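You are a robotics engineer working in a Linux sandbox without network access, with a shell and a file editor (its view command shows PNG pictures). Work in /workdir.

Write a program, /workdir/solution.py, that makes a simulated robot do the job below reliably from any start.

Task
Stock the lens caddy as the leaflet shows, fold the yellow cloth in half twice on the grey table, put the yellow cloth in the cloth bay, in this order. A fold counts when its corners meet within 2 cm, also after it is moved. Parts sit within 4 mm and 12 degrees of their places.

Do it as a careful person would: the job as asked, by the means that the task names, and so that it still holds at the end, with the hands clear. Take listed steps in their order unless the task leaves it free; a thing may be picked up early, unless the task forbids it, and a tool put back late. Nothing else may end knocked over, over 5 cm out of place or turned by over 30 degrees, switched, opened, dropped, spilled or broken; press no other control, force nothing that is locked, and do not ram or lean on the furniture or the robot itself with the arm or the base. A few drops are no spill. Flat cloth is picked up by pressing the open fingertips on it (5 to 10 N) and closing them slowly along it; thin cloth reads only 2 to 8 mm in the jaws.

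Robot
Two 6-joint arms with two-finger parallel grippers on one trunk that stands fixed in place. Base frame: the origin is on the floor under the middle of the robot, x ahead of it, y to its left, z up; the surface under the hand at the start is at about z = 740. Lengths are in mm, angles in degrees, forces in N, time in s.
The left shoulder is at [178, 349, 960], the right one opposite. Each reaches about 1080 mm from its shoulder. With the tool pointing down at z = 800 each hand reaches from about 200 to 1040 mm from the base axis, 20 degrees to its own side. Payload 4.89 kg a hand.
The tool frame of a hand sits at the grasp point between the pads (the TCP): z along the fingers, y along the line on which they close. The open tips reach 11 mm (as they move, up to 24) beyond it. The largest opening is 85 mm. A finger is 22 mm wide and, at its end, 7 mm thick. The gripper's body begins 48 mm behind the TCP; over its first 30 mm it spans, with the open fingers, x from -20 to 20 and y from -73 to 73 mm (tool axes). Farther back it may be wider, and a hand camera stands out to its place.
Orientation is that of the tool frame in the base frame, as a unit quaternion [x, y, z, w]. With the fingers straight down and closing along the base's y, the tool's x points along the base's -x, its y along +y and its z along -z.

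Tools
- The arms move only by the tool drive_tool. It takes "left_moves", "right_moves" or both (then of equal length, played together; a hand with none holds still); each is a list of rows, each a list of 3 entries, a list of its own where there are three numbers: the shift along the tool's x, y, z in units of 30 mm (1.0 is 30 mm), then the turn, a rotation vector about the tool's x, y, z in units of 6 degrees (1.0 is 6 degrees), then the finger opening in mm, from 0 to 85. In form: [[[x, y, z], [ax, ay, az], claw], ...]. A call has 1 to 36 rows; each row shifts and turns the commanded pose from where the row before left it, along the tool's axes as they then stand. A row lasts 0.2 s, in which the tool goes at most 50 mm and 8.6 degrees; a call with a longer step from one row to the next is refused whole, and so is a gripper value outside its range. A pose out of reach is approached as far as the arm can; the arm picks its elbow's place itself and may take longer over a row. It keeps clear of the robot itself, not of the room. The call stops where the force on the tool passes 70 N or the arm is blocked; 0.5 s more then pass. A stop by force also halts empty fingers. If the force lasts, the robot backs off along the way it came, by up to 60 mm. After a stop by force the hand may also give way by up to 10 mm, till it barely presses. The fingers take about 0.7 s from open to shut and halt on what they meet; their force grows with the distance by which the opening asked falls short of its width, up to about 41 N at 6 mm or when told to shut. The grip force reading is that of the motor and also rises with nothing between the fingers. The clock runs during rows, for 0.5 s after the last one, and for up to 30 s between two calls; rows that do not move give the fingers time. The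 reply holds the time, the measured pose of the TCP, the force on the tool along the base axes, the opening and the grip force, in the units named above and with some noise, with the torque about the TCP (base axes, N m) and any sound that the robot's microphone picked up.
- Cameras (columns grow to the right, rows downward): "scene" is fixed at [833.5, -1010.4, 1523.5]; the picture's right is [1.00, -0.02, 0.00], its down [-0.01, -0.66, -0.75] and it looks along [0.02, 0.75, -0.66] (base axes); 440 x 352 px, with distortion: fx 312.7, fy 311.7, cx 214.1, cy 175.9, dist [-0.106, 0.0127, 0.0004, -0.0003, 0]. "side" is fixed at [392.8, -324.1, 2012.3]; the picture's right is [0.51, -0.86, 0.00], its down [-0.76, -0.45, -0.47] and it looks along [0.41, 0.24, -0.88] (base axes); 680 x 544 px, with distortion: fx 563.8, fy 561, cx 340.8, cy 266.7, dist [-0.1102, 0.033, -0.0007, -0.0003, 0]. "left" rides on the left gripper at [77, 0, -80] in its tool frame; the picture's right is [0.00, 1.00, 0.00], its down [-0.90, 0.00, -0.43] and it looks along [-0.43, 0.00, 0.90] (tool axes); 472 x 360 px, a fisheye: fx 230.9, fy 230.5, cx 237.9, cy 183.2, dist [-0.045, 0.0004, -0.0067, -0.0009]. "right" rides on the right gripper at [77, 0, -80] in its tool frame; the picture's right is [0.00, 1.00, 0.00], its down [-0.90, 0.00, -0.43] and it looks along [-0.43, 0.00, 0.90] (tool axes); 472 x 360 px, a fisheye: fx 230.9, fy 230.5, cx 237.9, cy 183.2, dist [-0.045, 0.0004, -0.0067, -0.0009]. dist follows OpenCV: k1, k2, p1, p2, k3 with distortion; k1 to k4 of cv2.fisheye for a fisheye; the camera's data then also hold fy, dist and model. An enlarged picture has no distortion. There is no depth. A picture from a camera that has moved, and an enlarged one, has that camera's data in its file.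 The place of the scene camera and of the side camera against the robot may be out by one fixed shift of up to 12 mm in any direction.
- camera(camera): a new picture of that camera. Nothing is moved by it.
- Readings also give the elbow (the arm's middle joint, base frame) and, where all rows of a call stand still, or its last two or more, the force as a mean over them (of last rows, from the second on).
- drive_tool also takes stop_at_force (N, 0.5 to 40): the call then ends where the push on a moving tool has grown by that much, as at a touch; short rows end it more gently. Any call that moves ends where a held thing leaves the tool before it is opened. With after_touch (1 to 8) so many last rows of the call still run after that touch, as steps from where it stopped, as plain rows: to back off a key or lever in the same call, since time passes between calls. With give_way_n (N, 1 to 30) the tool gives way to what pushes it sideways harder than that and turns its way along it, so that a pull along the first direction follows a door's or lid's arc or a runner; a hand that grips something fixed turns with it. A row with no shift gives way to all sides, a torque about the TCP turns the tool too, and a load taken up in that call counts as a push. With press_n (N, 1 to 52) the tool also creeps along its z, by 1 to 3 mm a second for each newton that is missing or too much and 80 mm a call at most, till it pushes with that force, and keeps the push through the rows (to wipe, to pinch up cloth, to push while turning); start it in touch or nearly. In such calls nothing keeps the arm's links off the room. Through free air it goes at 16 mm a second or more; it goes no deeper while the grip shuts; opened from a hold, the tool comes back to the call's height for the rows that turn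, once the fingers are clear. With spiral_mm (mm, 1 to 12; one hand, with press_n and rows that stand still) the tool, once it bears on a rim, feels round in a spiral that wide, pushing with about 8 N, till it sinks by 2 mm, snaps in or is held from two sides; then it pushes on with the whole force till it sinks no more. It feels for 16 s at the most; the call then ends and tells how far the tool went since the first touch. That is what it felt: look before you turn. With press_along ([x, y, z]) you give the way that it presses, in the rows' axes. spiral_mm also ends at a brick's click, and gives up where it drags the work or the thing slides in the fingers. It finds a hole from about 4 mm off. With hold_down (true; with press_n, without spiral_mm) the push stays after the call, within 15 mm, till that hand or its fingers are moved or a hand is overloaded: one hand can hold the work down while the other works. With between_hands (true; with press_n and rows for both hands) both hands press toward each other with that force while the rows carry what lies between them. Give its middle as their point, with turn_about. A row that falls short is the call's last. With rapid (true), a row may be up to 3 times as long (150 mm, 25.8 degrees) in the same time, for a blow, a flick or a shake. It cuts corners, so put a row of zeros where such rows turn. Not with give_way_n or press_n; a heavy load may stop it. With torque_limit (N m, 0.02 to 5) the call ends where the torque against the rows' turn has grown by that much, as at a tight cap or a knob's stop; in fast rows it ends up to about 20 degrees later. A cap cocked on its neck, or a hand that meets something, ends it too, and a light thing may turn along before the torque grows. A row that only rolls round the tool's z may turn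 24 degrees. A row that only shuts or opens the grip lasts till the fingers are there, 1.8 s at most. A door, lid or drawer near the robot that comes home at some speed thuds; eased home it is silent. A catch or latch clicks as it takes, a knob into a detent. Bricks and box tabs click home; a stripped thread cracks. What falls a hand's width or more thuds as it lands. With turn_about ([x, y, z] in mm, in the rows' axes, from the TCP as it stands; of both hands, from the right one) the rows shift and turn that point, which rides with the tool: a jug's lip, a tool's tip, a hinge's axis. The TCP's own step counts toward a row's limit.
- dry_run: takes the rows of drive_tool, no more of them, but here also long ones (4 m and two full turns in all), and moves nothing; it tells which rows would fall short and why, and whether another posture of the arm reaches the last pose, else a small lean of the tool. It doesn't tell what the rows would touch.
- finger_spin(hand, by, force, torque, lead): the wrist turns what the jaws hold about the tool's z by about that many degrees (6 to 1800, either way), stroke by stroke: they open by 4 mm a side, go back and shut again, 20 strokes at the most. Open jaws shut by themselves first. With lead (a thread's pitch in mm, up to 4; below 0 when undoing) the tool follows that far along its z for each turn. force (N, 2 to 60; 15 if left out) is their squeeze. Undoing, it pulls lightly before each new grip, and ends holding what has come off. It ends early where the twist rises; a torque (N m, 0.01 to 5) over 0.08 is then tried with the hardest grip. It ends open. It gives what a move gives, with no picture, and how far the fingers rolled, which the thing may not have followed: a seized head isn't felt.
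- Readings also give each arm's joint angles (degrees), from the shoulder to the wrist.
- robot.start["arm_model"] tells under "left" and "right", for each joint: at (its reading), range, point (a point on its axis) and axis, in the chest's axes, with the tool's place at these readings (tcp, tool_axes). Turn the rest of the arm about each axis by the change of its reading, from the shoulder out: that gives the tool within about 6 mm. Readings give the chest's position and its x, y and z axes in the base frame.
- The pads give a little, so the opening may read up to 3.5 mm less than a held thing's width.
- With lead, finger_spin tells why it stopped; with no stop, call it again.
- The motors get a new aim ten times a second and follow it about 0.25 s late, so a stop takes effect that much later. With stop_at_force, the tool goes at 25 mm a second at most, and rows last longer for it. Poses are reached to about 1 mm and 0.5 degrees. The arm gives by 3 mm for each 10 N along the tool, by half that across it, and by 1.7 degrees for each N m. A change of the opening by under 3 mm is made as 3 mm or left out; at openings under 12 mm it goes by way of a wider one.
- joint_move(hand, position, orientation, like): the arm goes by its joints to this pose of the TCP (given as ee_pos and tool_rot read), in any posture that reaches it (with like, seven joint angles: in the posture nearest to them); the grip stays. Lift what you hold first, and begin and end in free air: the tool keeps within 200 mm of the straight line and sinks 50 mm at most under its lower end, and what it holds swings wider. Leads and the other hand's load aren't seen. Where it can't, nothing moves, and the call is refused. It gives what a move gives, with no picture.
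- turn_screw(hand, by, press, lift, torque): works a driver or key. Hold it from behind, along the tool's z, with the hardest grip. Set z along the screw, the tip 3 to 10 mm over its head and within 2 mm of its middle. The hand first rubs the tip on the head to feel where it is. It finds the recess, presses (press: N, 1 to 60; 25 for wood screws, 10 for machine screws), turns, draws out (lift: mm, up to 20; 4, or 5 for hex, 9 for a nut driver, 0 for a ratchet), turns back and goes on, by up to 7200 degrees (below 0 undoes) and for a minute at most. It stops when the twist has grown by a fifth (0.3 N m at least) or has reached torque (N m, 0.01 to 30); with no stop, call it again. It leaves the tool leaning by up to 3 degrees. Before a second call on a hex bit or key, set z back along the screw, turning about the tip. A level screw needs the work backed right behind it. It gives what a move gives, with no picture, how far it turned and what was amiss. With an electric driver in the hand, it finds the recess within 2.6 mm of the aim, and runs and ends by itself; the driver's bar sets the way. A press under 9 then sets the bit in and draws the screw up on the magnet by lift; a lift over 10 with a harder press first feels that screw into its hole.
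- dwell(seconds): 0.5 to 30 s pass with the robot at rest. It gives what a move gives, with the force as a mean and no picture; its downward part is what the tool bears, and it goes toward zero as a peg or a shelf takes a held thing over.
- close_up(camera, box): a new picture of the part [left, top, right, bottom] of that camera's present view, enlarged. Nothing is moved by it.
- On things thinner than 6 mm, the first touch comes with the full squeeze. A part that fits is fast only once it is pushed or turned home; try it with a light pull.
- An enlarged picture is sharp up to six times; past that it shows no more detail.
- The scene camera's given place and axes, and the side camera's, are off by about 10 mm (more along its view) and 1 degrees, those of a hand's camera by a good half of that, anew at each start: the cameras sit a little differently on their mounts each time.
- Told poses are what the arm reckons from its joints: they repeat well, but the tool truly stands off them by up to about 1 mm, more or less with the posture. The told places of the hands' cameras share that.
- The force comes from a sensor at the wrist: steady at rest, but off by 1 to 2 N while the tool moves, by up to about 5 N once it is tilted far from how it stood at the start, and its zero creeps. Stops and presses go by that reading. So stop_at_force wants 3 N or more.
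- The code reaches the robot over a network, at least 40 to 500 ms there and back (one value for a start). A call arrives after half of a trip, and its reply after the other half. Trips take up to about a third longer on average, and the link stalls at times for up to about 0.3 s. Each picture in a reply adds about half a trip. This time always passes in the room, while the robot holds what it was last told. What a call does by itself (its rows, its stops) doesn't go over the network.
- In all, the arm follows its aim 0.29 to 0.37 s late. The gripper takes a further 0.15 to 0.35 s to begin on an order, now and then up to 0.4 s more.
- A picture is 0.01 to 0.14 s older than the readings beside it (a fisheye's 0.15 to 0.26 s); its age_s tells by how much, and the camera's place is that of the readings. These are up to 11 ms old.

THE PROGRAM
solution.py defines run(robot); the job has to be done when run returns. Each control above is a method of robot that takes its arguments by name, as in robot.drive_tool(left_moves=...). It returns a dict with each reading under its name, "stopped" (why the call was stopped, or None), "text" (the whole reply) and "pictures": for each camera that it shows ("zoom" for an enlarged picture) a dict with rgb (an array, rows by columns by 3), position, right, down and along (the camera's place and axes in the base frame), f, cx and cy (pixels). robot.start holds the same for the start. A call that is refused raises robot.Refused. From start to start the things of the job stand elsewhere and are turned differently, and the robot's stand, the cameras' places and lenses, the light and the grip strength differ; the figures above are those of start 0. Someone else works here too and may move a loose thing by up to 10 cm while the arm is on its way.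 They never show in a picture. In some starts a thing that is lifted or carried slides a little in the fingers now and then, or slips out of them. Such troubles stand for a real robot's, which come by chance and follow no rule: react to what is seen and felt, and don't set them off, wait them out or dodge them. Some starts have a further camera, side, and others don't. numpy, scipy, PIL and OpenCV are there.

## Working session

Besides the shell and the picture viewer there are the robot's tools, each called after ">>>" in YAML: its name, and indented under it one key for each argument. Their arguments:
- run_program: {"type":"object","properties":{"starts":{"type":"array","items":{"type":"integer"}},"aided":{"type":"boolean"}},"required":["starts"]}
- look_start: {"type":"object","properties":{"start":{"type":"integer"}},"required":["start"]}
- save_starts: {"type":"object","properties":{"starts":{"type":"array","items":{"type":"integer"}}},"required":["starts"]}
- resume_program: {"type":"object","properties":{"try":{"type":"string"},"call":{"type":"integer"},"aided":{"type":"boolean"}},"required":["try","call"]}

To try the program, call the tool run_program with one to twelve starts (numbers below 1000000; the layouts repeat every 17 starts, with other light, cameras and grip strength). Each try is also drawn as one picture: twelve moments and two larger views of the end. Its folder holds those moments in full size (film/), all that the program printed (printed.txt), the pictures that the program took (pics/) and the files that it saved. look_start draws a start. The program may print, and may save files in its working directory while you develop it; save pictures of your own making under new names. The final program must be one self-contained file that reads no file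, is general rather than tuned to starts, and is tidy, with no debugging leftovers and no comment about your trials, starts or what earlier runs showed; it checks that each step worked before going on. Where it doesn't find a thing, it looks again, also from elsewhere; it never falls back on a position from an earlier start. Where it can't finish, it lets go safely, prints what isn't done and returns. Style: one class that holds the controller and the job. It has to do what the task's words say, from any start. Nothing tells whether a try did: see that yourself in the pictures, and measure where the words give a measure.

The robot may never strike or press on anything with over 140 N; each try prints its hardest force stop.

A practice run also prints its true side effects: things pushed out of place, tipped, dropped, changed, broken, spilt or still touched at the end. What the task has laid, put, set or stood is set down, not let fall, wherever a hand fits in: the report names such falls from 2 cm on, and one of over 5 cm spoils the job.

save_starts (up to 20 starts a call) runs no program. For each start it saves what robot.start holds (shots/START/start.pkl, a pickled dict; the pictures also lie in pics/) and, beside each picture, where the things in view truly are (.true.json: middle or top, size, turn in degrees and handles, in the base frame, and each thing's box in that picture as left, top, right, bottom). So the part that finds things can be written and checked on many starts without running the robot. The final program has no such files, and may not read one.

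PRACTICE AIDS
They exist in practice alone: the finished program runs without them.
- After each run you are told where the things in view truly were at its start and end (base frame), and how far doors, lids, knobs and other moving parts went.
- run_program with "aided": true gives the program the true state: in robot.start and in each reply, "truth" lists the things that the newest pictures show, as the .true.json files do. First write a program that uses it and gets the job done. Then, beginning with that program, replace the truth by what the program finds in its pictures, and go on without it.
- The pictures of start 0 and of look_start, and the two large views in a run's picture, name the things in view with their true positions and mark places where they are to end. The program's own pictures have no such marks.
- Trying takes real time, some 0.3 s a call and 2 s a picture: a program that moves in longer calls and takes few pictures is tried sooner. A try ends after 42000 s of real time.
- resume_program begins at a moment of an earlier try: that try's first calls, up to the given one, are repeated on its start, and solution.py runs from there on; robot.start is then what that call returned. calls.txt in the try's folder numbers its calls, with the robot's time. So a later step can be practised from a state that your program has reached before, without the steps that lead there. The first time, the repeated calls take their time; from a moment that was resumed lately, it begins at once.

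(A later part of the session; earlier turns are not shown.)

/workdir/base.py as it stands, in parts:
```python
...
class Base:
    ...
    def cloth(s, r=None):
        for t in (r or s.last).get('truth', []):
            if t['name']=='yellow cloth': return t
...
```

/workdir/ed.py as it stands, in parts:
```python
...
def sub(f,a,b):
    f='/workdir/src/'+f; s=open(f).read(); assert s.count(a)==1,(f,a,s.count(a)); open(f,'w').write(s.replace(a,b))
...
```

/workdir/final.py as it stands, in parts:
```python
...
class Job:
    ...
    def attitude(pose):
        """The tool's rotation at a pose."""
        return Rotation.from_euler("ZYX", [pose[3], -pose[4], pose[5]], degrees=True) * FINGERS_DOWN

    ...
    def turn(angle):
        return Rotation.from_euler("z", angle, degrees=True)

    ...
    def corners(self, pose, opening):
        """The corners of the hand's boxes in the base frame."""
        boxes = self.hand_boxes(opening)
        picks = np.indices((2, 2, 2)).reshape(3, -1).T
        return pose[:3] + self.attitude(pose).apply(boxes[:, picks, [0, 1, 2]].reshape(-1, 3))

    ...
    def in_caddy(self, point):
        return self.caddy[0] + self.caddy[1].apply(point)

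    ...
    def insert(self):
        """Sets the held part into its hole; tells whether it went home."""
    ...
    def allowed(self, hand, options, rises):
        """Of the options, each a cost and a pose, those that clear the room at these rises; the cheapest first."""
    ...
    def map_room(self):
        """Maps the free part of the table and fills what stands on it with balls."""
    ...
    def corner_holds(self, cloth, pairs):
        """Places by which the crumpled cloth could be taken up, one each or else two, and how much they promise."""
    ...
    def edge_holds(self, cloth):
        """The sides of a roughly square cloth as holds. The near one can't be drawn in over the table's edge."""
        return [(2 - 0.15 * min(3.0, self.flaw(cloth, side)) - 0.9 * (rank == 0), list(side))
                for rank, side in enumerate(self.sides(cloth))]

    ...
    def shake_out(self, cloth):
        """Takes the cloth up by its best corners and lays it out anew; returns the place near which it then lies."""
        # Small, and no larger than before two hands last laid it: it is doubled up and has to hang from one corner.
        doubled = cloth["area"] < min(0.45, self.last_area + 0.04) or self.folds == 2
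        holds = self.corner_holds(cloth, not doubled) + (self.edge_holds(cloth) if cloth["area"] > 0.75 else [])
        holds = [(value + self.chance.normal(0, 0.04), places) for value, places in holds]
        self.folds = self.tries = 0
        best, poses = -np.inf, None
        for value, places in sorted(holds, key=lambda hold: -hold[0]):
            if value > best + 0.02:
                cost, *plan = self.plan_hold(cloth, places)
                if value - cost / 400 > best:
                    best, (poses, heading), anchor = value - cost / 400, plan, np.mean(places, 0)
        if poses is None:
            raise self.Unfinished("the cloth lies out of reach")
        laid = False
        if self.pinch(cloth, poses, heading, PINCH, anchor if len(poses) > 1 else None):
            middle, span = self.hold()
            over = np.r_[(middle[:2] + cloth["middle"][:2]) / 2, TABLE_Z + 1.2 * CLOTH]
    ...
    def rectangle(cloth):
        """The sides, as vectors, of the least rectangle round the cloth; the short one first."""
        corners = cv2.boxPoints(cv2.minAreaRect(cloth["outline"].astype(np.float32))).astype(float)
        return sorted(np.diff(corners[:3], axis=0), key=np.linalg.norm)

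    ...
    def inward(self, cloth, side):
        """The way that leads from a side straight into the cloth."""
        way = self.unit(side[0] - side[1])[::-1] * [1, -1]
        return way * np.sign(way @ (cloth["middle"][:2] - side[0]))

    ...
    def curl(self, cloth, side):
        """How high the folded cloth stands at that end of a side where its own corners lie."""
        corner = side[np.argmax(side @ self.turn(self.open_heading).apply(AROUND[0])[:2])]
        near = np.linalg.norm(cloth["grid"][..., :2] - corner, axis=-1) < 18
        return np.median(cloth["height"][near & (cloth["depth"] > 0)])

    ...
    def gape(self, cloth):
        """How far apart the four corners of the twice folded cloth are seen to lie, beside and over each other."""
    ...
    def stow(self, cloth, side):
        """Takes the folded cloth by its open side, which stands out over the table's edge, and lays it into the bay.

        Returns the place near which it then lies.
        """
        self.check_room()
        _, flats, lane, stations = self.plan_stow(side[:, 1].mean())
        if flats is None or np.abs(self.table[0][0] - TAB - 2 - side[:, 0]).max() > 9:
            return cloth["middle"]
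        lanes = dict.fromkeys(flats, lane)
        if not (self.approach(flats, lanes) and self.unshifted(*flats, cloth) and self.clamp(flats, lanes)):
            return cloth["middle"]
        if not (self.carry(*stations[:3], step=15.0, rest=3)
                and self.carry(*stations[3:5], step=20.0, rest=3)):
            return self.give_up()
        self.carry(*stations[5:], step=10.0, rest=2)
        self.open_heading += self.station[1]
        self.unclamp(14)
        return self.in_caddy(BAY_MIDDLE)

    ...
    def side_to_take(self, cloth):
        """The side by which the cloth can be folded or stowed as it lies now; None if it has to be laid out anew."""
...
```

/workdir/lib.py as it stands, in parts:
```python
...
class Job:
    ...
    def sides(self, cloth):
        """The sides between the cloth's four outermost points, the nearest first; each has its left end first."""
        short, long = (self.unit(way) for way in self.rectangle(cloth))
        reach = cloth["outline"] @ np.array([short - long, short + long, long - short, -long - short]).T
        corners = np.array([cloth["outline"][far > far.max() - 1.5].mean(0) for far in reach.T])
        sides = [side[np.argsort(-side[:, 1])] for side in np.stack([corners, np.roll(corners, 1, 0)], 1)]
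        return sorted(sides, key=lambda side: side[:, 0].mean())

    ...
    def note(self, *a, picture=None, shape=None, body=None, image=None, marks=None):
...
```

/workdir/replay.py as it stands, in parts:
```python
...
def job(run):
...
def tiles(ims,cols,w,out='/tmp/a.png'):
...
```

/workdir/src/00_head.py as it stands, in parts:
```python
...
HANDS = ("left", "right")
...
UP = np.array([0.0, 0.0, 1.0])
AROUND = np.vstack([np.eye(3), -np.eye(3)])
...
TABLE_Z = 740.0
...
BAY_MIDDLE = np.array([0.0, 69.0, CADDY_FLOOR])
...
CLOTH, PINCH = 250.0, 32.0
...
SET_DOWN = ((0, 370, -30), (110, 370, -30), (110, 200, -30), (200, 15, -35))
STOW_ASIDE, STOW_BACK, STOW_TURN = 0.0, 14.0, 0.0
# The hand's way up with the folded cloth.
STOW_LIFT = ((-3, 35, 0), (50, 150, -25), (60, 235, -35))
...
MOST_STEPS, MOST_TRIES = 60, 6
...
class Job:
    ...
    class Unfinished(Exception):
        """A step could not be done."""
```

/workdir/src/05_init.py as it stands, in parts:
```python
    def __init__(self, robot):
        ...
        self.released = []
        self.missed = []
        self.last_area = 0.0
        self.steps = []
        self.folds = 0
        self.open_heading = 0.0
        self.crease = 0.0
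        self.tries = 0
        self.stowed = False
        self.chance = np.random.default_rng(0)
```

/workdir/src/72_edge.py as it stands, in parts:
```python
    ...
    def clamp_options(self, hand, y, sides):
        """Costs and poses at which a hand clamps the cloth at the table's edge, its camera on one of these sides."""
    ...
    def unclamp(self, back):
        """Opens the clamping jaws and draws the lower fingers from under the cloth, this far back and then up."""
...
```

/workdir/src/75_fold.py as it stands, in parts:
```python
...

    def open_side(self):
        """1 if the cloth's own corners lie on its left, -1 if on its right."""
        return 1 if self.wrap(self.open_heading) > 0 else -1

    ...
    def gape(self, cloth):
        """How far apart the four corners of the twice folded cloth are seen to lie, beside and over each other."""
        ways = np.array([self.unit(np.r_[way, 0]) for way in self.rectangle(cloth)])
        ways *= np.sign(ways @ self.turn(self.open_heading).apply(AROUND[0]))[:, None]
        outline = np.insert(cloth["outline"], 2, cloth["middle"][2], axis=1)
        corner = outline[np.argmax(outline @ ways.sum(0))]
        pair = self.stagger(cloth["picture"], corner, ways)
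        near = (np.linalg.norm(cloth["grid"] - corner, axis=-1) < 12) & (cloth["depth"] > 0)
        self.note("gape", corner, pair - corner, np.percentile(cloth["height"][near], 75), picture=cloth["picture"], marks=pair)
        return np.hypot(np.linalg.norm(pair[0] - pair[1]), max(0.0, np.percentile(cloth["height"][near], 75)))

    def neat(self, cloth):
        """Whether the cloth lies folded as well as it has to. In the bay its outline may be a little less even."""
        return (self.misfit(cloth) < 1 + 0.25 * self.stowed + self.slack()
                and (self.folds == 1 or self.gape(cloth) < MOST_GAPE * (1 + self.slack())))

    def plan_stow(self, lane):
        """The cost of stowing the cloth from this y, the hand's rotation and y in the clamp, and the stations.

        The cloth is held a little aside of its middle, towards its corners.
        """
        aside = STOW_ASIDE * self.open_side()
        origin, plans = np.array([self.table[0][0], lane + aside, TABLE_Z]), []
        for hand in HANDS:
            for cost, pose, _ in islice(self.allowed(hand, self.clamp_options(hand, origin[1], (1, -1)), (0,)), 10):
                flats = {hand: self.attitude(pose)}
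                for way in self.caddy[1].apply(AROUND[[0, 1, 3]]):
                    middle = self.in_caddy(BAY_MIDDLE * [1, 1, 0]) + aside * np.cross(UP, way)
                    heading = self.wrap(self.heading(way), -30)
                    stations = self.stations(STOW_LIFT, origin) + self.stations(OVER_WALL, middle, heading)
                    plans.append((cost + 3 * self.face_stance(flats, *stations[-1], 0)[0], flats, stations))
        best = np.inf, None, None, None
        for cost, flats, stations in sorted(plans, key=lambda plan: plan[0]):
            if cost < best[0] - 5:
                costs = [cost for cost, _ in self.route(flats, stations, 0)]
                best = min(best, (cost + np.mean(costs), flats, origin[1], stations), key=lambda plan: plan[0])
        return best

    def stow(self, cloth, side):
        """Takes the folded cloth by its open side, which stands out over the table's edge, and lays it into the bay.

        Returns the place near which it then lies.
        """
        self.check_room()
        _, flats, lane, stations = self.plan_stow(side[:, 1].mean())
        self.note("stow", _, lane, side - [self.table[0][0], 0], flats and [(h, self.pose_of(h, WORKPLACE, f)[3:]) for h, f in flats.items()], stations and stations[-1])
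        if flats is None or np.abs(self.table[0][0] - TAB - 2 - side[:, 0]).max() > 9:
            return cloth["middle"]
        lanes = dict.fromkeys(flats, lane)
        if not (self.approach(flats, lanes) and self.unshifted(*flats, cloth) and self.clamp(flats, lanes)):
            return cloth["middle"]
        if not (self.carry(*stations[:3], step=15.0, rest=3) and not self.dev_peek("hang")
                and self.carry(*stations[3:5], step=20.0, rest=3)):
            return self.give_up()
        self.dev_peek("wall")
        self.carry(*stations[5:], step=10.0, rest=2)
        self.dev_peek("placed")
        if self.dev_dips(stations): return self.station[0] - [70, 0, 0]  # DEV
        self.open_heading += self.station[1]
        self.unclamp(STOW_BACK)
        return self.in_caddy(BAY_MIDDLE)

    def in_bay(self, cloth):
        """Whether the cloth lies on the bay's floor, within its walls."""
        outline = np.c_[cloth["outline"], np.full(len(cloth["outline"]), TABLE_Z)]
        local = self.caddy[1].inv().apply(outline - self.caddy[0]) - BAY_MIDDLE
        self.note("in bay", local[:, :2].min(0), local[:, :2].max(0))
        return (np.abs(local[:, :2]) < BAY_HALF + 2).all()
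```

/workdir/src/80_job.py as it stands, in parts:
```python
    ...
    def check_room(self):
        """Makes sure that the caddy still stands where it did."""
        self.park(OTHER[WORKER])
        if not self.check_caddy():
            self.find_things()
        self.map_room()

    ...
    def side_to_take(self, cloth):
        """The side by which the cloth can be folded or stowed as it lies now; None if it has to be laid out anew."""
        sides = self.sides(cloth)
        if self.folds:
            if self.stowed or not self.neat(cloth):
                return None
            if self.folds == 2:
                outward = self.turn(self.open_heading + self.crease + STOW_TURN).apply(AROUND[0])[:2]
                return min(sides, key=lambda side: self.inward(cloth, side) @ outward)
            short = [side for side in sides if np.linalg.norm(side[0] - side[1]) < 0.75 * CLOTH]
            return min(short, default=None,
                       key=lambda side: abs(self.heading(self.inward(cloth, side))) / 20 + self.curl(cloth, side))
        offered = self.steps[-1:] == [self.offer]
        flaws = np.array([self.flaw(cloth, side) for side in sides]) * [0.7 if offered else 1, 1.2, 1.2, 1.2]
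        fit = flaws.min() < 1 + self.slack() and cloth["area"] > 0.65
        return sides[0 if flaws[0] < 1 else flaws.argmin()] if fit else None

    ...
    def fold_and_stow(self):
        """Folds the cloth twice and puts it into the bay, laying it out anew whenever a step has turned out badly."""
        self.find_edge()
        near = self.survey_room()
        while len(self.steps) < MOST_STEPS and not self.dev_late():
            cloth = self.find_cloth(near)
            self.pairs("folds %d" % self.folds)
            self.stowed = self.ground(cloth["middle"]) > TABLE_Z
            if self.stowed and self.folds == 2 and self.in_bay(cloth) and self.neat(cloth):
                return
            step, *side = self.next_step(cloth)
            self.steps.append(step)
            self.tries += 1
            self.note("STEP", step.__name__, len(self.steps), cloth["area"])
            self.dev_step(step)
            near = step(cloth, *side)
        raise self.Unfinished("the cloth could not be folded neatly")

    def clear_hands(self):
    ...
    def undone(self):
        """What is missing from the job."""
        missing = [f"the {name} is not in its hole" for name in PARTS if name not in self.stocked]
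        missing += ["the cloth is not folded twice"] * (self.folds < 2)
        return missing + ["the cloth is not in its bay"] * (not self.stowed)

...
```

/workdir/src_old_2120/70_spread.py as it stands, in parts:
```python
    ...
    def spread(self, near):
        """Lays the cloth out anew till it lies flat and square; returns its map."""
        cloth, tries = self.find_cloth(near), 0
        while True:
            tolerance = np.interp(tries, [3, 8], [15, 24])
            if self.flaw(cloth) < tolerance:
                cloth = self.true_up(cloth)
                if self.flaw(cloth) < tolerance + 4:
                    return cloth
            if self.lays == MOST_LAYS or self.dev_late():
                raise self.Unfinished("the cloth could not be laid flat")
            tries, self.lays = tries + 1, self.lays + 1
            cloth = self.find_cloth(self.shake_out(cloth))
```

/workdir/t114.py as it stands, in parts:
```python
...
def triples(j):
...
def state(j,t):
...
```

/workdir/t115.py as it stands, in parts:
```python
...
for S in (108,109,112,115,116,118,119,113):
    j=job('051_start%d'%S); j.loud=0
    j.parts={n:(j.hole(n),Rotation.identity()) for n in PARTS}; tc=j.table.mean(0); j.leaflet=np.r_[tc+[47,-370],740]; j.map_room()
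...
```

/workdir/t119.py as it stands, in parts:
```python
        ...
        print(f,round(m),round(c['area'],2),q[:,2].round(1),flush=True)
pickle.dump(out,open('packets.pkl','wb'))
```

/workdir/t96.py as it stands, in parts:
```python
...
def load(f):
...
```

```bash
cd /workdir && cat > t120.py <<'EOF'
from t114 import *
P=pickle.load(open('packets.pkl','rb'))
bay=[p for p in P if p['q'][:,2].min()>743.5 and p['q'][:,2].min()<770]
print(len(bay))
ims=[]
def hm(p,label):
    h=cv2.applyColorMap(np.clip((p['height']-4+2)/24*255,0,255).astype(np.uint8),cv2.COLORMAP_TURBO)[...,::-1].copy(); h[p['depth']<0]=0
    h=cv2.resize(h,None,fx=2,fy=2,interpolation=cv2.INTER_NEAREST)
    for c in p.get('q',[]):
        u=(c[:2]-p['origin'])[::-1]*2; cv2.circle(h,(int(u[0]),int(u[1])),4,(255,255,255),1)
    cv2.putText(h,label,(5,25),0,0.8,(255,255,255),2); return h
U=[]
if os.path.exists('unaided_packets.pkl'): U=pickle.load(open('unaided_packets.pkl','rb'))
else:
  for S,m in ((109,45),(115,20.4),(117,23),(108,0),(111,0),(112,0),(113,0),(114,0),(116,0),(118,0),(119,0)):
    j=job('051_start%d'%S); c=state(j,triples(j)[-1]); c['height']=c['height']+4
    U.append(dict(f='runs/051_start%d/'%S,m=m,**{k:c[k] for k in('grid','origin','depth','outline','middle','area','height','rough')}))
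  pickle.dump(U,open('unaided_packets.pkl','wb'))
for p in U+bay: ims.append(hm(p,'%s %d'%(p['f'].split('start')[1].split('/')[0],p['m'])))
tiles(ims,10,190)
EOF
time python3 t120.py
```

```text
39
real	0m21.350s
user	0m17.588s
sys	0m0.772s
```

View /tmp/a.png

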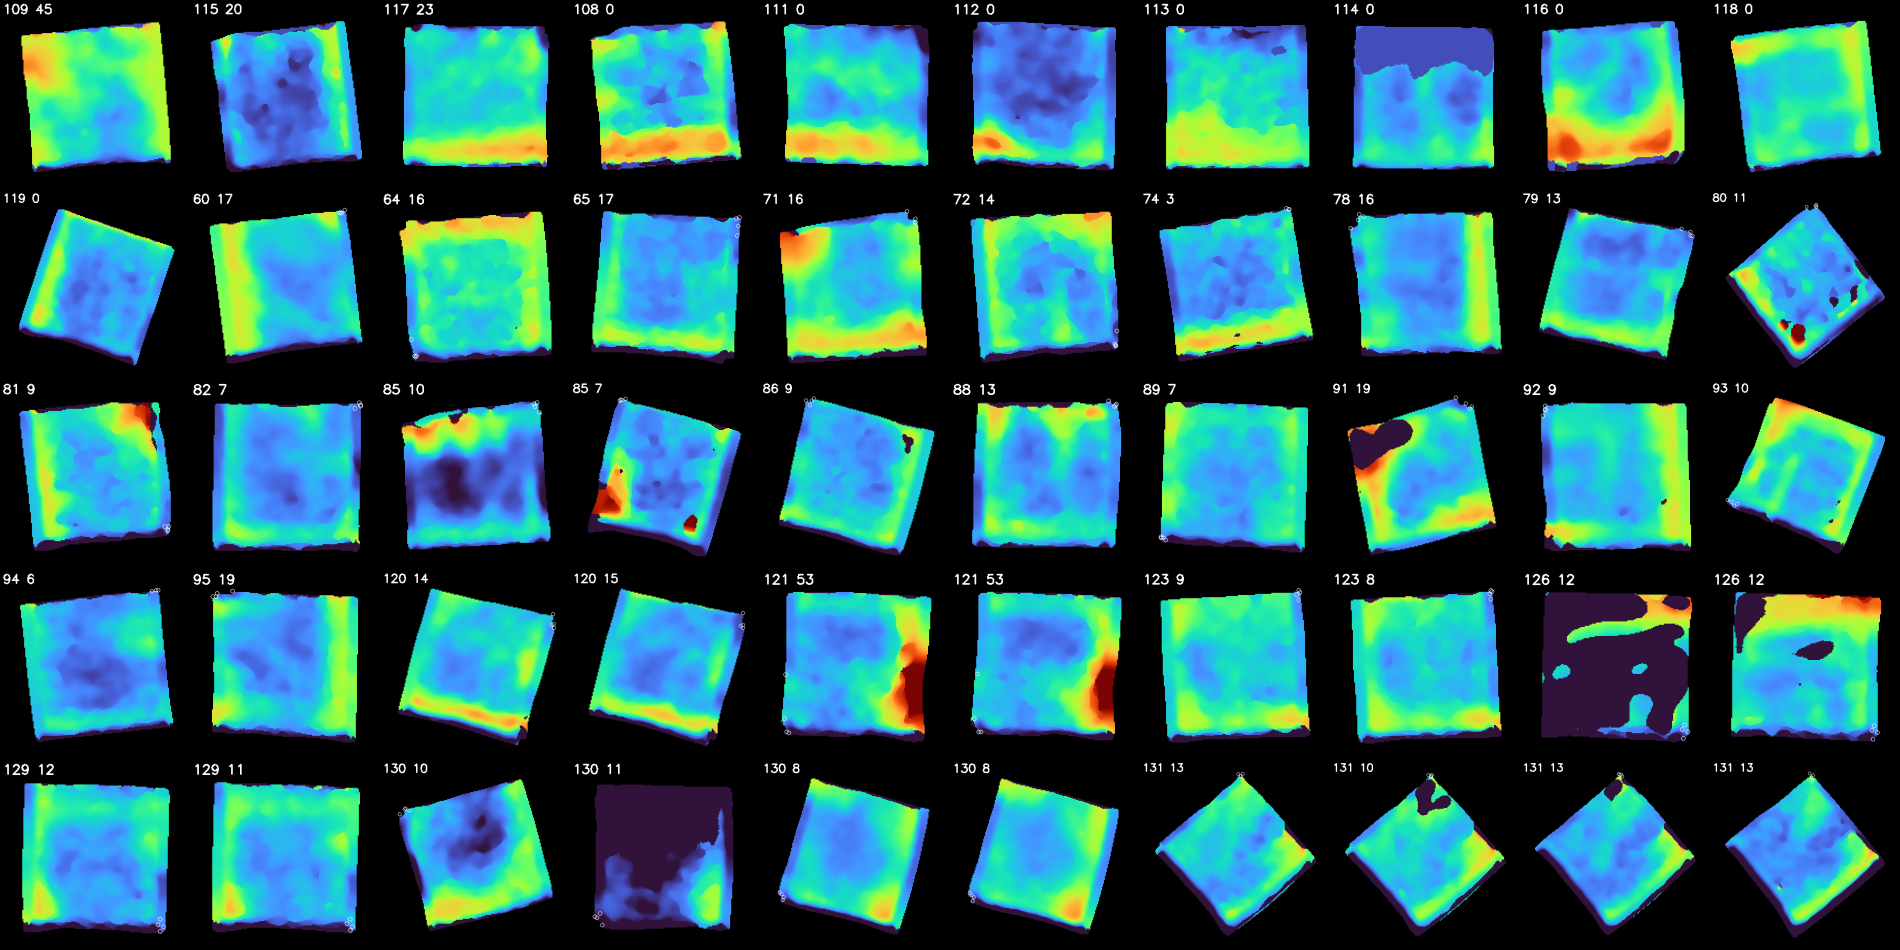

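```bash
cd /workdir && cat > t121.py <<'EOF'
from t114 import *
P=pickle.load(open('packets.pkl','rb')); U=pickle.load(open('unaided_packets.pkl','rb'))
j=job('051_start109')
def feats(p,corner,floor):
    d=np.linalg.norm(p['grid'][...,:2]-corner[:2],axis=-1); h=p['height']-floor; ins=p['depth']>3
    med=np.median(h[ins])
    return [round(float(x),1) for x in (med,np.percentile(h[ins&(d<50)],80),np.percentile(h[ins&(d<50)],80)-med,np.percentile(h[ins&(d<65)],85),np.percentile(h[ins],97))]
rows=[]
for p in P:
    z=p['q'][:,2].min()
    if z<740 or z>770: continue
    s=np.array(j.sides(p)).reshape(-1,2); c=s[np.linalg.norm(s-np.median(p['q'][:,:2],0),axis=1).argmin()]
    rows.append((feats(p,c,4 if z>743.5 else 0),round(p['m']),p['f'][5:22],'bay' if z>743.5 else ''))
for r in sorted(rows,key=lambda r:-r[0][1])[:14]: print(r)
print()
for p in U[:3]:
    s=np.unique(np.array(j.sides(p)).reshape(-1,2),axis=0)
    print(p['f'],p['m'],[(c.round().tolist(),feats(p,c,4)) for c in s])
EOF
python3 t121.py
```

```text
([5.2, 12.4, 7.3, 13.4, 13.6], 14, '048_start88/k121_', '')
([5.3, 11.0, 5.7, 10.5, 10.7], 14, '048_start89/k115_', '')
([5.7, 10.4, 4.7, 10.8, 12.0], 7, '048_start94/k143_', '')
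([5.9, 9.8, 3.9, 9.7, 11.3], 4, '047_start75/k183_', '')
([4.7, 9.7, 5.1, 10.0, 11.3], 13, '048_start88/k130_', 'bay')
([7.7, 9.2, 1.6, 10.0, 11.2], 16, '047_start72/k134_', '')
([4.2, 9.0, 4.8, 8.8, 13.1], 21, '053_start124/k123', '')
([5.4, 8.4, 3.0, 8.3, 12.6], 16, '047_start78/k115_', '')
([5.5, 8.4, 2.9, 8.3, 12.1], 14, '048_start92/k118_', '')
([7.1, 8.3, 1.2, 8.5, 10.6], 13, '046_start63/k134_', '')
([6.4, 8.3, 1.9, 7.9, 12.5], 14, '046_start71/k137_', '')
([6.7, 8.3, 1.6, 8.2, 15.0], 16, '046_start71/k152_', 'bay')
([6.1, 8.3, 2.2, 9.0, 10.4], 10, '047_start79/k131_', '')
([7.9, 8.2, 0.4, 8.7, 12.9], 16, '053_start122/k124', '')

runs/051_start109/ 45 [([689.0, 171.0], [7.5, 10.5, 3.1, 10.5, 13.4]), ([701.0, 45.0], [7.5, 13.7, 6.2, 13.3, 13.4]), ([818.0, 182.0], [7.5, 9.1, 1.7, 9.5, 13.4]), ([826.0, 56.0], [7.5, 8.9, 1.5, 8.5, 13.4])]
runs/051_start115/ 20.4 [([849.0, 279.0], [2.3, 9.7, 7.3, 9.2, 9.6]), ([867.0, 156.0], [2.3, 5.4, 3.1, 5.5, 9.6]), ([976.0, 296.0], [2.3, 6.4, 4.0, 6.5, 9.6]), ([987.0, 173.0], [2.3, 3.5, 1.1, 3.3, 9.6])]
runs/051_start117/ 23 [([533.0, -181.0], [6.0, 8.1, 2.1, 7.8, 13.7]), ([534.0, -306.0], [6.0, 5.6, -0.4, 6.1, 13.7]), ([657.0, -307.0], [6.0, 10.5, 4.5, 11.3, 13.7]), ([659.0, -180.0], [6.0, 13.8, 7.8, 13.7, 13.7])]
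```

```bash
cd /workdir && cp -r src src_old_2200 && cat ed.py && cat > /tmp/ed1.py <<'EOF'
import sys; sys.path.insert(0,'/workdir')
from ed import *
H,I,SP,E,F,J=('src/'+n for n in ('00_head.py','05_init.py','70_spread.py','72_edge.py','75_fold.py','80_job.py'))
sub(H,"STOW_ASIDE, STOW_BACK, STOW_TURN = 0.0, 14.0, 0.0\n","")
sub(J,"self.open_heading + self.crease + STOW_TURN).apply(AROUND[0])[:2]","self.open_heading + self.crease).apply(AROUND[0])[:2]")
sub(F,'''        """The cost of stowing the cloth from this y, the hand's rotation and y in the clamp, and the stations.

        The cloth is held a little aside of its middle, towards its corners.
        """
        aside = STOW_ASIDE * self.open_side()
        origin, plans = np.array([self.table[0][0], lane + aside, TABLE_Z]), []
        for hand in HANDS:
            for cost, pose, _ in islice(self.allowed(hand, self.clamp_options(hand, origin[1], (1, -1)), (0,)), 10):
                flats = {hand: self.attitude(pose)}
                for way in self.caddy[1].apply(AROUND[[0, 1, 3]]):
                    middle = self.in_caddy(BAY_MIDDLE * [1, 1, 0]) + aside * np.cross(UP, way)
''','''        """The cost of stowing the cloth from this y, the hand's rotation in the clamp, and the stations."""
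        origin, middle, plans = np.array([self.table[0][0], lane, TABLE_Z]), self.in_caddy(BAY_MIDDLE * [1, 1, 0]), []
        for hand in HANDS:
            for cost, pose, _ in islice(self.allowed(hand, self.clamp_options(hand, lane, (1, -1)), (0,)), 10):
                flats = {hand: self.attitude(pose)}
                for way in self.caddy[1].apply(AROUND[[0, 1, 3]]):
''')
sub(F,"best = np.inf, None, None, None\n","best = np.inf, None, None\n")
sub(F,"(cost + np.mean(costs), flats, origin[1], stations)","(cost + np.mean(costs), flats, stations)")
sub(F,'''"""Takes the folded cloth by its open side, which stands out over the table's edge, and lays it into the bay.

        Returns the place near which it then lies.
        """
        self.check_room()
        _, flats, lane, stations = self.plan_stow(side[:, 1].mean())
''','''"""Takes the cloth by its second fold, which stands out over the table's edge, and lays it into the bay.

        Held there, its layers hang flat on each other. Returns the place near which it then lies.
        """
        self.check_room()
        lane = side[:, 1].mean()
        _, flats, stations = self.plan_stow(lane)
''')
sub(F,"        if self.dev_dips(stations): return self.station[0] - [70, 0, 0]  # DEV\n","")
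sub(F,"self.unclamp(STOW_BACK)","self.unclamp(14)")
sub(F,'''beside and over each other."""
''','''beside and over each other.

        A bump near them counts too: it tells of a corner that is tucked in.
        """
''')
sub(F,'''        near = (np.linalg.norm(cloth["grid"] - corner, axis=-1) < 12) & (cloth["depth"] > 0)
        self.note("gape", corner, pair - corner, np.percentile(cloth["height"][near], 75), picture=cloth["picture"], marks=pair)
        return np.hypot(np.linalg.norm(pair[0] - pair[1]), max(0.0, np.percentile(cloth["height"][near], 75)))
''','''        far = np.linalg.norm(cloth["grid"] - corner, axis=-1)
        tip = np.percentile(cloth["height"][(far < 12) & (cloth["depth"] > 0)], 75)
        bump = np.percentile(cloth["height"][(far < 50) & (cloth["depth"] > 3)], 80)
        self.note("gape", corner, pair - corner, tip, bump, picture=cloth["picture"], marks=pair)
        return max(np.hypot(np.linalg.norm(pair[0] - pair[1]), max(0.0, tip)), bump + 2)
''')
sub(SP,'''        # Small, and no larger than before two hands last laid it: it is doubled up and has to hang from one corner.
        doubled = cloth["area"] < min(0.45, self.last_area + 0.04) or self.folds == 2
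        holds = self.corner_holds(cloth, not doubled) + (self.edge_holds(cloth) if cloth["area"] > 0.75 else [])
        holds = [(value + self.chance.normal(0, 0.04), places) for value, places in holds]
''','''        # Small, and no larger than before two hands last laid it: it is doubled up and has to hang from one corner.
        small = cloth["area"] < 0.45 or np.linalg.norm(self.rectangle(cloth)[0]) < 0.62 * CLOTH
        doubled = self.folds == 2 or not self.folds and small and cloth["area"] < self.last_area + 0.04
        holds = self.corner_holds(cloth, not doubled) + (self.edge_holds(cloth) if cloth["area"] > 0.75 else [])
        # Folded once, it opens best from the side where its corners lie.
        pull = (self.folds == 1) * self.open_way() / 300
        holds = [(value + (np.mean(places, 0) - cloth["middle"][:2]) @ pull + self.chance.normal(0, 0.04), places)
                 for value, places in holds]
''')
sub(SP,"side @ self.turn(self.open_heading).apply(AROUND[0])[:2])]","side @ self.open_way())]")
sub(F,'''    def open_side(self):''','''    def open_way(self, angle=0.0):
        """The way from the folded cloth's middle to its own corners, turned by an angle."""
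        return self.turn(self.open_heading + angle).apply(AROUND[0])[:2]

    def open_side(self):''')
sub(F,"ways *= np.sign(ways @ self.turn(self.open_heading).apply(AROUND[0]))[:, None]","ways *= np.sign(ways[:, :2] @ self.open_way())[:, None]")
sub(J,'''                outward = self.turn(self.open_heading + self.crease).apply(AROUND[0])[:2]
                return min(sides, key=lambda side: self.inward(cloth, side) @ outward)
''','''                return min(sides, key=lambda side: self.inward(cloth, side) @ self.open_way(self.crease))
''')
sub(J,'''        while len(self.steps) < MOST_STEPS and not self.dev_late():
''','''        while True:
''')
sub(J,'''            if self.stowed and self.folds == 2 and self.in_bay(cloth) and self.neat(cloth):
                return
''','''            self.put_away = self.stowed and self.folds == 2 and self.in_bay(cloth) and self.neat(cloth)
            if self.dev_late(): return  # DEV
            if self.put_away or len(self.steps) >= MOST_STEPS:
                return
''')
sub(J,'''        raise self.Unfinished("the cloth could not be folded neatly")
''','')
sub(J,'''["the cloth is not in its bay"] * (not self.stowed)''','''["the cloth does not lie neatly in its bay"] * (not self.put_away)''')
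sub(I,"        self.stowed = False\n","        self.stowed = False\n        self.put_away = False\n")
EOF
python3 /tmp/ed1.py && python3 strip.py && awk 'length>120{print FILENAME": "FNR}' final.py; wc -l final.py; diff final_050.py final.py
```

```text
import re
def sub(f,a,b):
    f='/workdir/src/'+f; s=open(f).read(); assert s.count(a)==1,(f,a,s.count(a)); open(f,'w').write(s.replace(a,b))
def cut(name):
    """remove a method from whichever file has it; returns (file, position)"""
    import glob
    for f in glob.glob('/workdir/src/[0-9]*.py'):
        s=open(f).read(); m=re.search(r'(    @staticmethod\n)?    def '+name+r'\(.*?\n\n(?=    (def |@|# -)|\Z)',s,re.S)
        if m: open(f,'w').write(s[:m.start()]+s[m.end():]); return f,m.start()
    raise KeyError(name)
def put(name,text):
    f,i=cut(name); s=open(f).read(); open(f,'w').write(s[:i]+text.strip('\n')+'\n\n'+s[i:])
2616 final.pyTraceback (most recent call last):
  File "/tmp/ed1.py", line 4, in <module>
    sub(H,"STOW_ASIDE, STOW_BACK, STOW_TURN = 0.0, 14.0, 0.0\n","")
    ~~~^^^^^^^^^^^^^^^^^^^^^^^^^^^^^^^^^^^^^^^^^^^^^^^^^^^^^^^^^^^^
  File "/workdir/ed.py", line 3, in sub
    f='/workdir/src/'+f; s=open(f).read(); assert s.count(a)==1,(f,a,s.count(a)); open(f,'w').write(s.replace(a,b))
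                           ~~~~^^^
FileNotFoundError: [Errno 2] No such file or directory: '/workdir/src/src/00_head.py'
```

```bash
cd /workdir && sed -i "s#('src/'+n for n in#(n for n in#" /tmp/ed1.py && python3 /tmp/ed1.py && python3 strip.py && awk 'length>120{print FILENAME": "FNR}' final.py; wc -l final.py; diff final_050.py final.py
```

```text
2643 lines; 1 over 120; longest 121
final.py: 1219
2643 final.py
13a14
> from scipy.spatial.distance import cdist
188a190
>         self.crease = 0.0
190a193
>         self.put_away = False
1212c1215
<             self.go(WORKER, self.raised(here, TABLE_Z + CARRY - min(foot[2], here[2])), step=25.0, rest=2)
---
>             self.go(WORKER, self.lifted(TABLE_Z + CARRY - min(foot[2], here[2]) - 10), step=25.0, rest=2)
1214a1218,1229
>     def lifted(self, rise):
>         """The pose at which the held part has risen so far and, where there is room, come away from the table's edge."""
>         here, points = self.pose(WORKER), self.obstacles(self.held)
>         foot = self.borne(here)[0][:2]
>         inward = np.r_[np.clip(foot, self.table[0] + 110, self.table[1] - 110) - foot, 0, 0, 0, 0]
>         for end in (self.raised(here, rise) + share * inward for share in (1, 0.5)):
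>             if all(self.room(pose, self.opening[WORKER], points) > 8
>                    and cdist(self.surface(self.held, self.borne(pose)), points).min() > 10
>                    for pose in np.linspace(here, end, 6)):
>                 return end
>         return self.raised(here, rise)
> 
2015c2030,2031
<         doubled = cloth["area"] < min(0.45, self.last_area + 0.04) or self.folds == 2
---
>         small = cloth["area"] < 0.45 or np.linalg.norm(self.rectangle(cloth)[0]) < 0.62 * CLOTH
>         doubled = self.folds == 2 or not self.folds and small and cloth["area"] < self.last_area + 0.04
2017c2033,2036
<         holds = [(value + self.chance.normal(0, 0.04), places) for value, places in holds]
---
>         # Folded once, it opens best from the side where its corners lie.
>         pull = (self.folds == 1) * self.open_way() / 300
>         holds = [(value + (np.mean(places, 0) - cloth["middle"][:2]) @ pull + self.chance.normal(0, 0.04), places)
>                  for value, places in holds]
2084c2103
<         corner = side[np.argmax(side @ self.turn(self.open_heading).apply(AROUND[0])[:2])]
---
>         corner = side[np.argmax(side @ self.open_way())]
2117c2136
<         for hand, twist in product(HANDS, (90, -90)):
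---
>         for hand, twist in product(HANDS, (45, -45, 135, -135) if self.folds == 2 else (90, -90)):
2358a2378
>         self.crease = self.station[1] - self.open_heading
2362a2383,2386
>     def open_way(self, angle=0.0):
>         """The way from the folded cloth's middle to its own corners, turned by an angle."""
>         return self.turn(self.open_heading + angle).apply(AROUND[0])[:2]
> 
2421c2445,2448
<         """How far apart the four corners of the twice folded cloth are seen to lie, beside and over each other."""
---
>         """How far apart the four corners of the twice folded cloth are seen to lie, beside and over each other.
> 
>         A bump near them counts too: it tells of a corner that is tucked in.
>         """
2423c2450
<         ways *= np.sign(ways @ self.turn(self.open_heading).apply(AROUND[0]))[:, None]
---
>         ways *= np.sign(ways[:, :2] @ self.open_way())[:, None]
2427,2428c2454,2457
<         near = (np.linalg.norm(cloth["grid"] - corner, axis=-1) < 12) & (cloth["depth"] > 0)
<         return np.hypot(np.linalg.norm(pair[0] - pair[1]), max(0.0, np.percentile(cloth["height"][near], 75)))
---
>         far = np.linalg.norm(cloth["grid"] - corner, axis=-1)
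>         tip = np.percentile(cloth["height"][(far < 12) & (cloth["depth"] > 0)], 75)
>         bump = np.percentile(cloth["height"][(far < 50) & (cloth["depth"] > 3)], 80)
>         return max(np.hypot(np.linalg.norm(pair[0] - pair[1]), max(0.0, tip)), bump + 2)
2436,2441c2465,2466
<         """The cost of stowing the cloth from this y, the hand's rotation and y in the clamp, and the stations.
< 
<         The cloth is held a little aside of its middle, towards its corners.
<         """
<         aside = 20 * self.open_side()
<         origin, plans = np.array([self.table[0][0], lane + aside, TABLE_Z]), []
---
>         """The cost of stowing the cloth from this y, the hand's rotation in the clamp, and the stations."""
>         origin, middle, plans = np.array([self.table[0][0], lane, TABLE_Z]), self.in_caddy(BAY_MIDDLE * [1, 1, 0]), []
2443c2468
<             for cost, pose, _ in islice(self.allowed(hand, self.clamp_options(hand, origin[1], (1, -1)), (0,)), 10):
---
>             for cost, pose, _ in islice(self.allowed(hand, self.clamp_options(hand, lane, (1, -1)), (0,)), 10):
2446d2470
<                     middle = self.in_caddy(BAY_MIDDLE * [1, 1, 0]) + aside * np.cross(UP, way)
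2450c2474
<         best = np.inf, None, None, None
---
>         best = np.inf, None, None
2454c2478
<                 best = min(best, (cost + np.mean(costs), flats, origin[1], stations), key=lambda plan: plan[0])
---
>                 best = min(best, (cost + np.mean(costs), flats, stations), key=lambda plan: plan[0])
2458c2482
<         """Takes the folded cloth by its open side, which stands out over the table's edge, and lays it into the bay.
---
>         """Takes the cloth by its second fold, which stands out over the table's edge, and lays it into the bay.
2460c2484
<         Returns the place near which it then lies.
---
>         Held there, its layers hang flat on each other. Returns the place near which it then lies.
2463c2487,2488
<         _, flats, lane, stations = self.plan_stow(side[:, 1].mean())
---
>         lane = side[:, 1].mean()
>         _, flats, stations = self.plan_stow(lane)
2540a2566,2567
>             if self.folds == 2:
>                 return min(sides, key=lambda side: self.inward(cloth, side) @ self.open_way(self.crease))
2542,2543c2569,2570
<             return min(short, default=None, key=lambda side: (abs(self.heading(self.inward(cloth, side))) / 20
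<                                                               + (self.folds == 1) * self.curl(cloth, side)))
---
>             return min(short, default=None,
>                        key=lambda side: abs(self.heading(self.inward(cloth, side))) / 20 + self.curl(cloth, side))
2562c2589
<         while len(self.steps) < MOST_STEPS:
---
>         while True:
2565c2592,2593
<             if self.stowed and self.folds == 2 and self.in_bay(cloth) and self.neat(cloth):
---
>             self.put_away = self.stowed and self.folds == 2 and self.in_bay(cloth) and self.neat(cloth)
>             if self.put_away or len(self.steps) >= MOST_STEPS:
2571d2598
<         raise self.Unfinished("the cloth could not be folded neatly")
2587c2614
<         return missing + ["the cloth is not in its bay"] * (not self.stowed)
---
>         return missing + ["the cloth does not lie neatly in its bay"] * (not self.put_away)
```

```bash
cd /workdir && python3 - <<'EOF'
from ed import *
sub('50_stock.py',"The pose at which the held part has risen so far and, where there is room, come away from the table's edge.","The pose at which the held part has risen so far and, if there is room, come away from the table's edge.")
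EOF
python3 strip.py && cp final.py solution.py && cp final.py final_054.py && python3 -c "
import ast;ast.parse(open('solution.py').read())" && python3 -m pyflakes solution.py 2>&1 | head; grep -n -E "dev_|self\.note|self\.keep|self\.cl\(|self\.pairs|open\(" solution.py | head; cat > t122.py <<'EOF'
from t114 import *
j=job('051_start109'); j.loud=1
c=state(j,triples(j)[-1]); j.folds=2; j.stowed=True
for h in (45,135,225,315):
    j.open_heading=h; print(h,j.gape(c),j.neat(c), j.open_way(10))
j.steps=[]; j.stowed=False; j.open_heading=135; j.crease=-135; j.leaflet=None; j.map_room(); j.loud=0
print(j.side_to_take(c)); print(j.plan_stow(-100)[0])
EOF
python3 t122.py
```

```text
2643 lines; 0 over 120; longest 120
python3.13: No module named pyflakes
gape [818.0, 182.18, 746.0] [[0.0, 0.0, 0.0], [1.0, 0.08, 0.0]] 9.2 9.15
misfit [130.75, 131.87] 1.79 0.27 [3.16, 7.41, 12.6, 14.74]
gape [818.0, 182.18, 746.0] [[0.0, 0.0, 0.0], [1.0, 0.08, 0.0]] 9.2 9.15
45 11.151098638772964 True [0.57357644 0.81915204]
gape [688.51, 171.64, 746.0] [[0.0, 0.0, 0.0], [0.39, 1.29, 0.0]] 12.03 10.56
misfit [130.75, 131.87] 1.79 0.27 [3.16, 7.41, 12.6, 14.74]
gape [688.51, 171.64, 746.0] [[0.0, 0.0, 0.0], [0.39, 1.29, 0.0]] 12.03 10.56
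135 12.55539223626256 True [-0.81915204  0.57357644]
gape [701.23, 44.58, 746.0] [[0.0, 0.0, 0.0], [0.0, 0.0, 0.0]] 12.32 13.7
misfit [130.75, 131.87] 1.79 0.27 [3.16, 7.41, 12.6, 14.74]
gape [701.23, 44.58, 746.0] [[0.0, 0.0, 0.0], [0.0, 0.0, 0.0]] 12.32 13.7
225 15.695997869968414 False [-0.57357644 -0.81915204]
gape [825.83, 55.61, 746.0] [[0.0, 0.0, 0.0], [0.0, 0.0, 0.0]] 10.73 8.95
misfit [130.75, 131.87] 1.79 0.27 [3.16, 7.41, 12.6, 14.74]
gape [825.83, 55.61, 746.0] [[0.0, 0.0, 0.0], [0.0, 0.0, 0.0]] 10.73 8.95
315 10.951113083958626 True [ 0.81915204 -0.57357644]
[[817.74748191 181.91868805]
 [825.83951216  56.21472051]]
10.133333333333333
```

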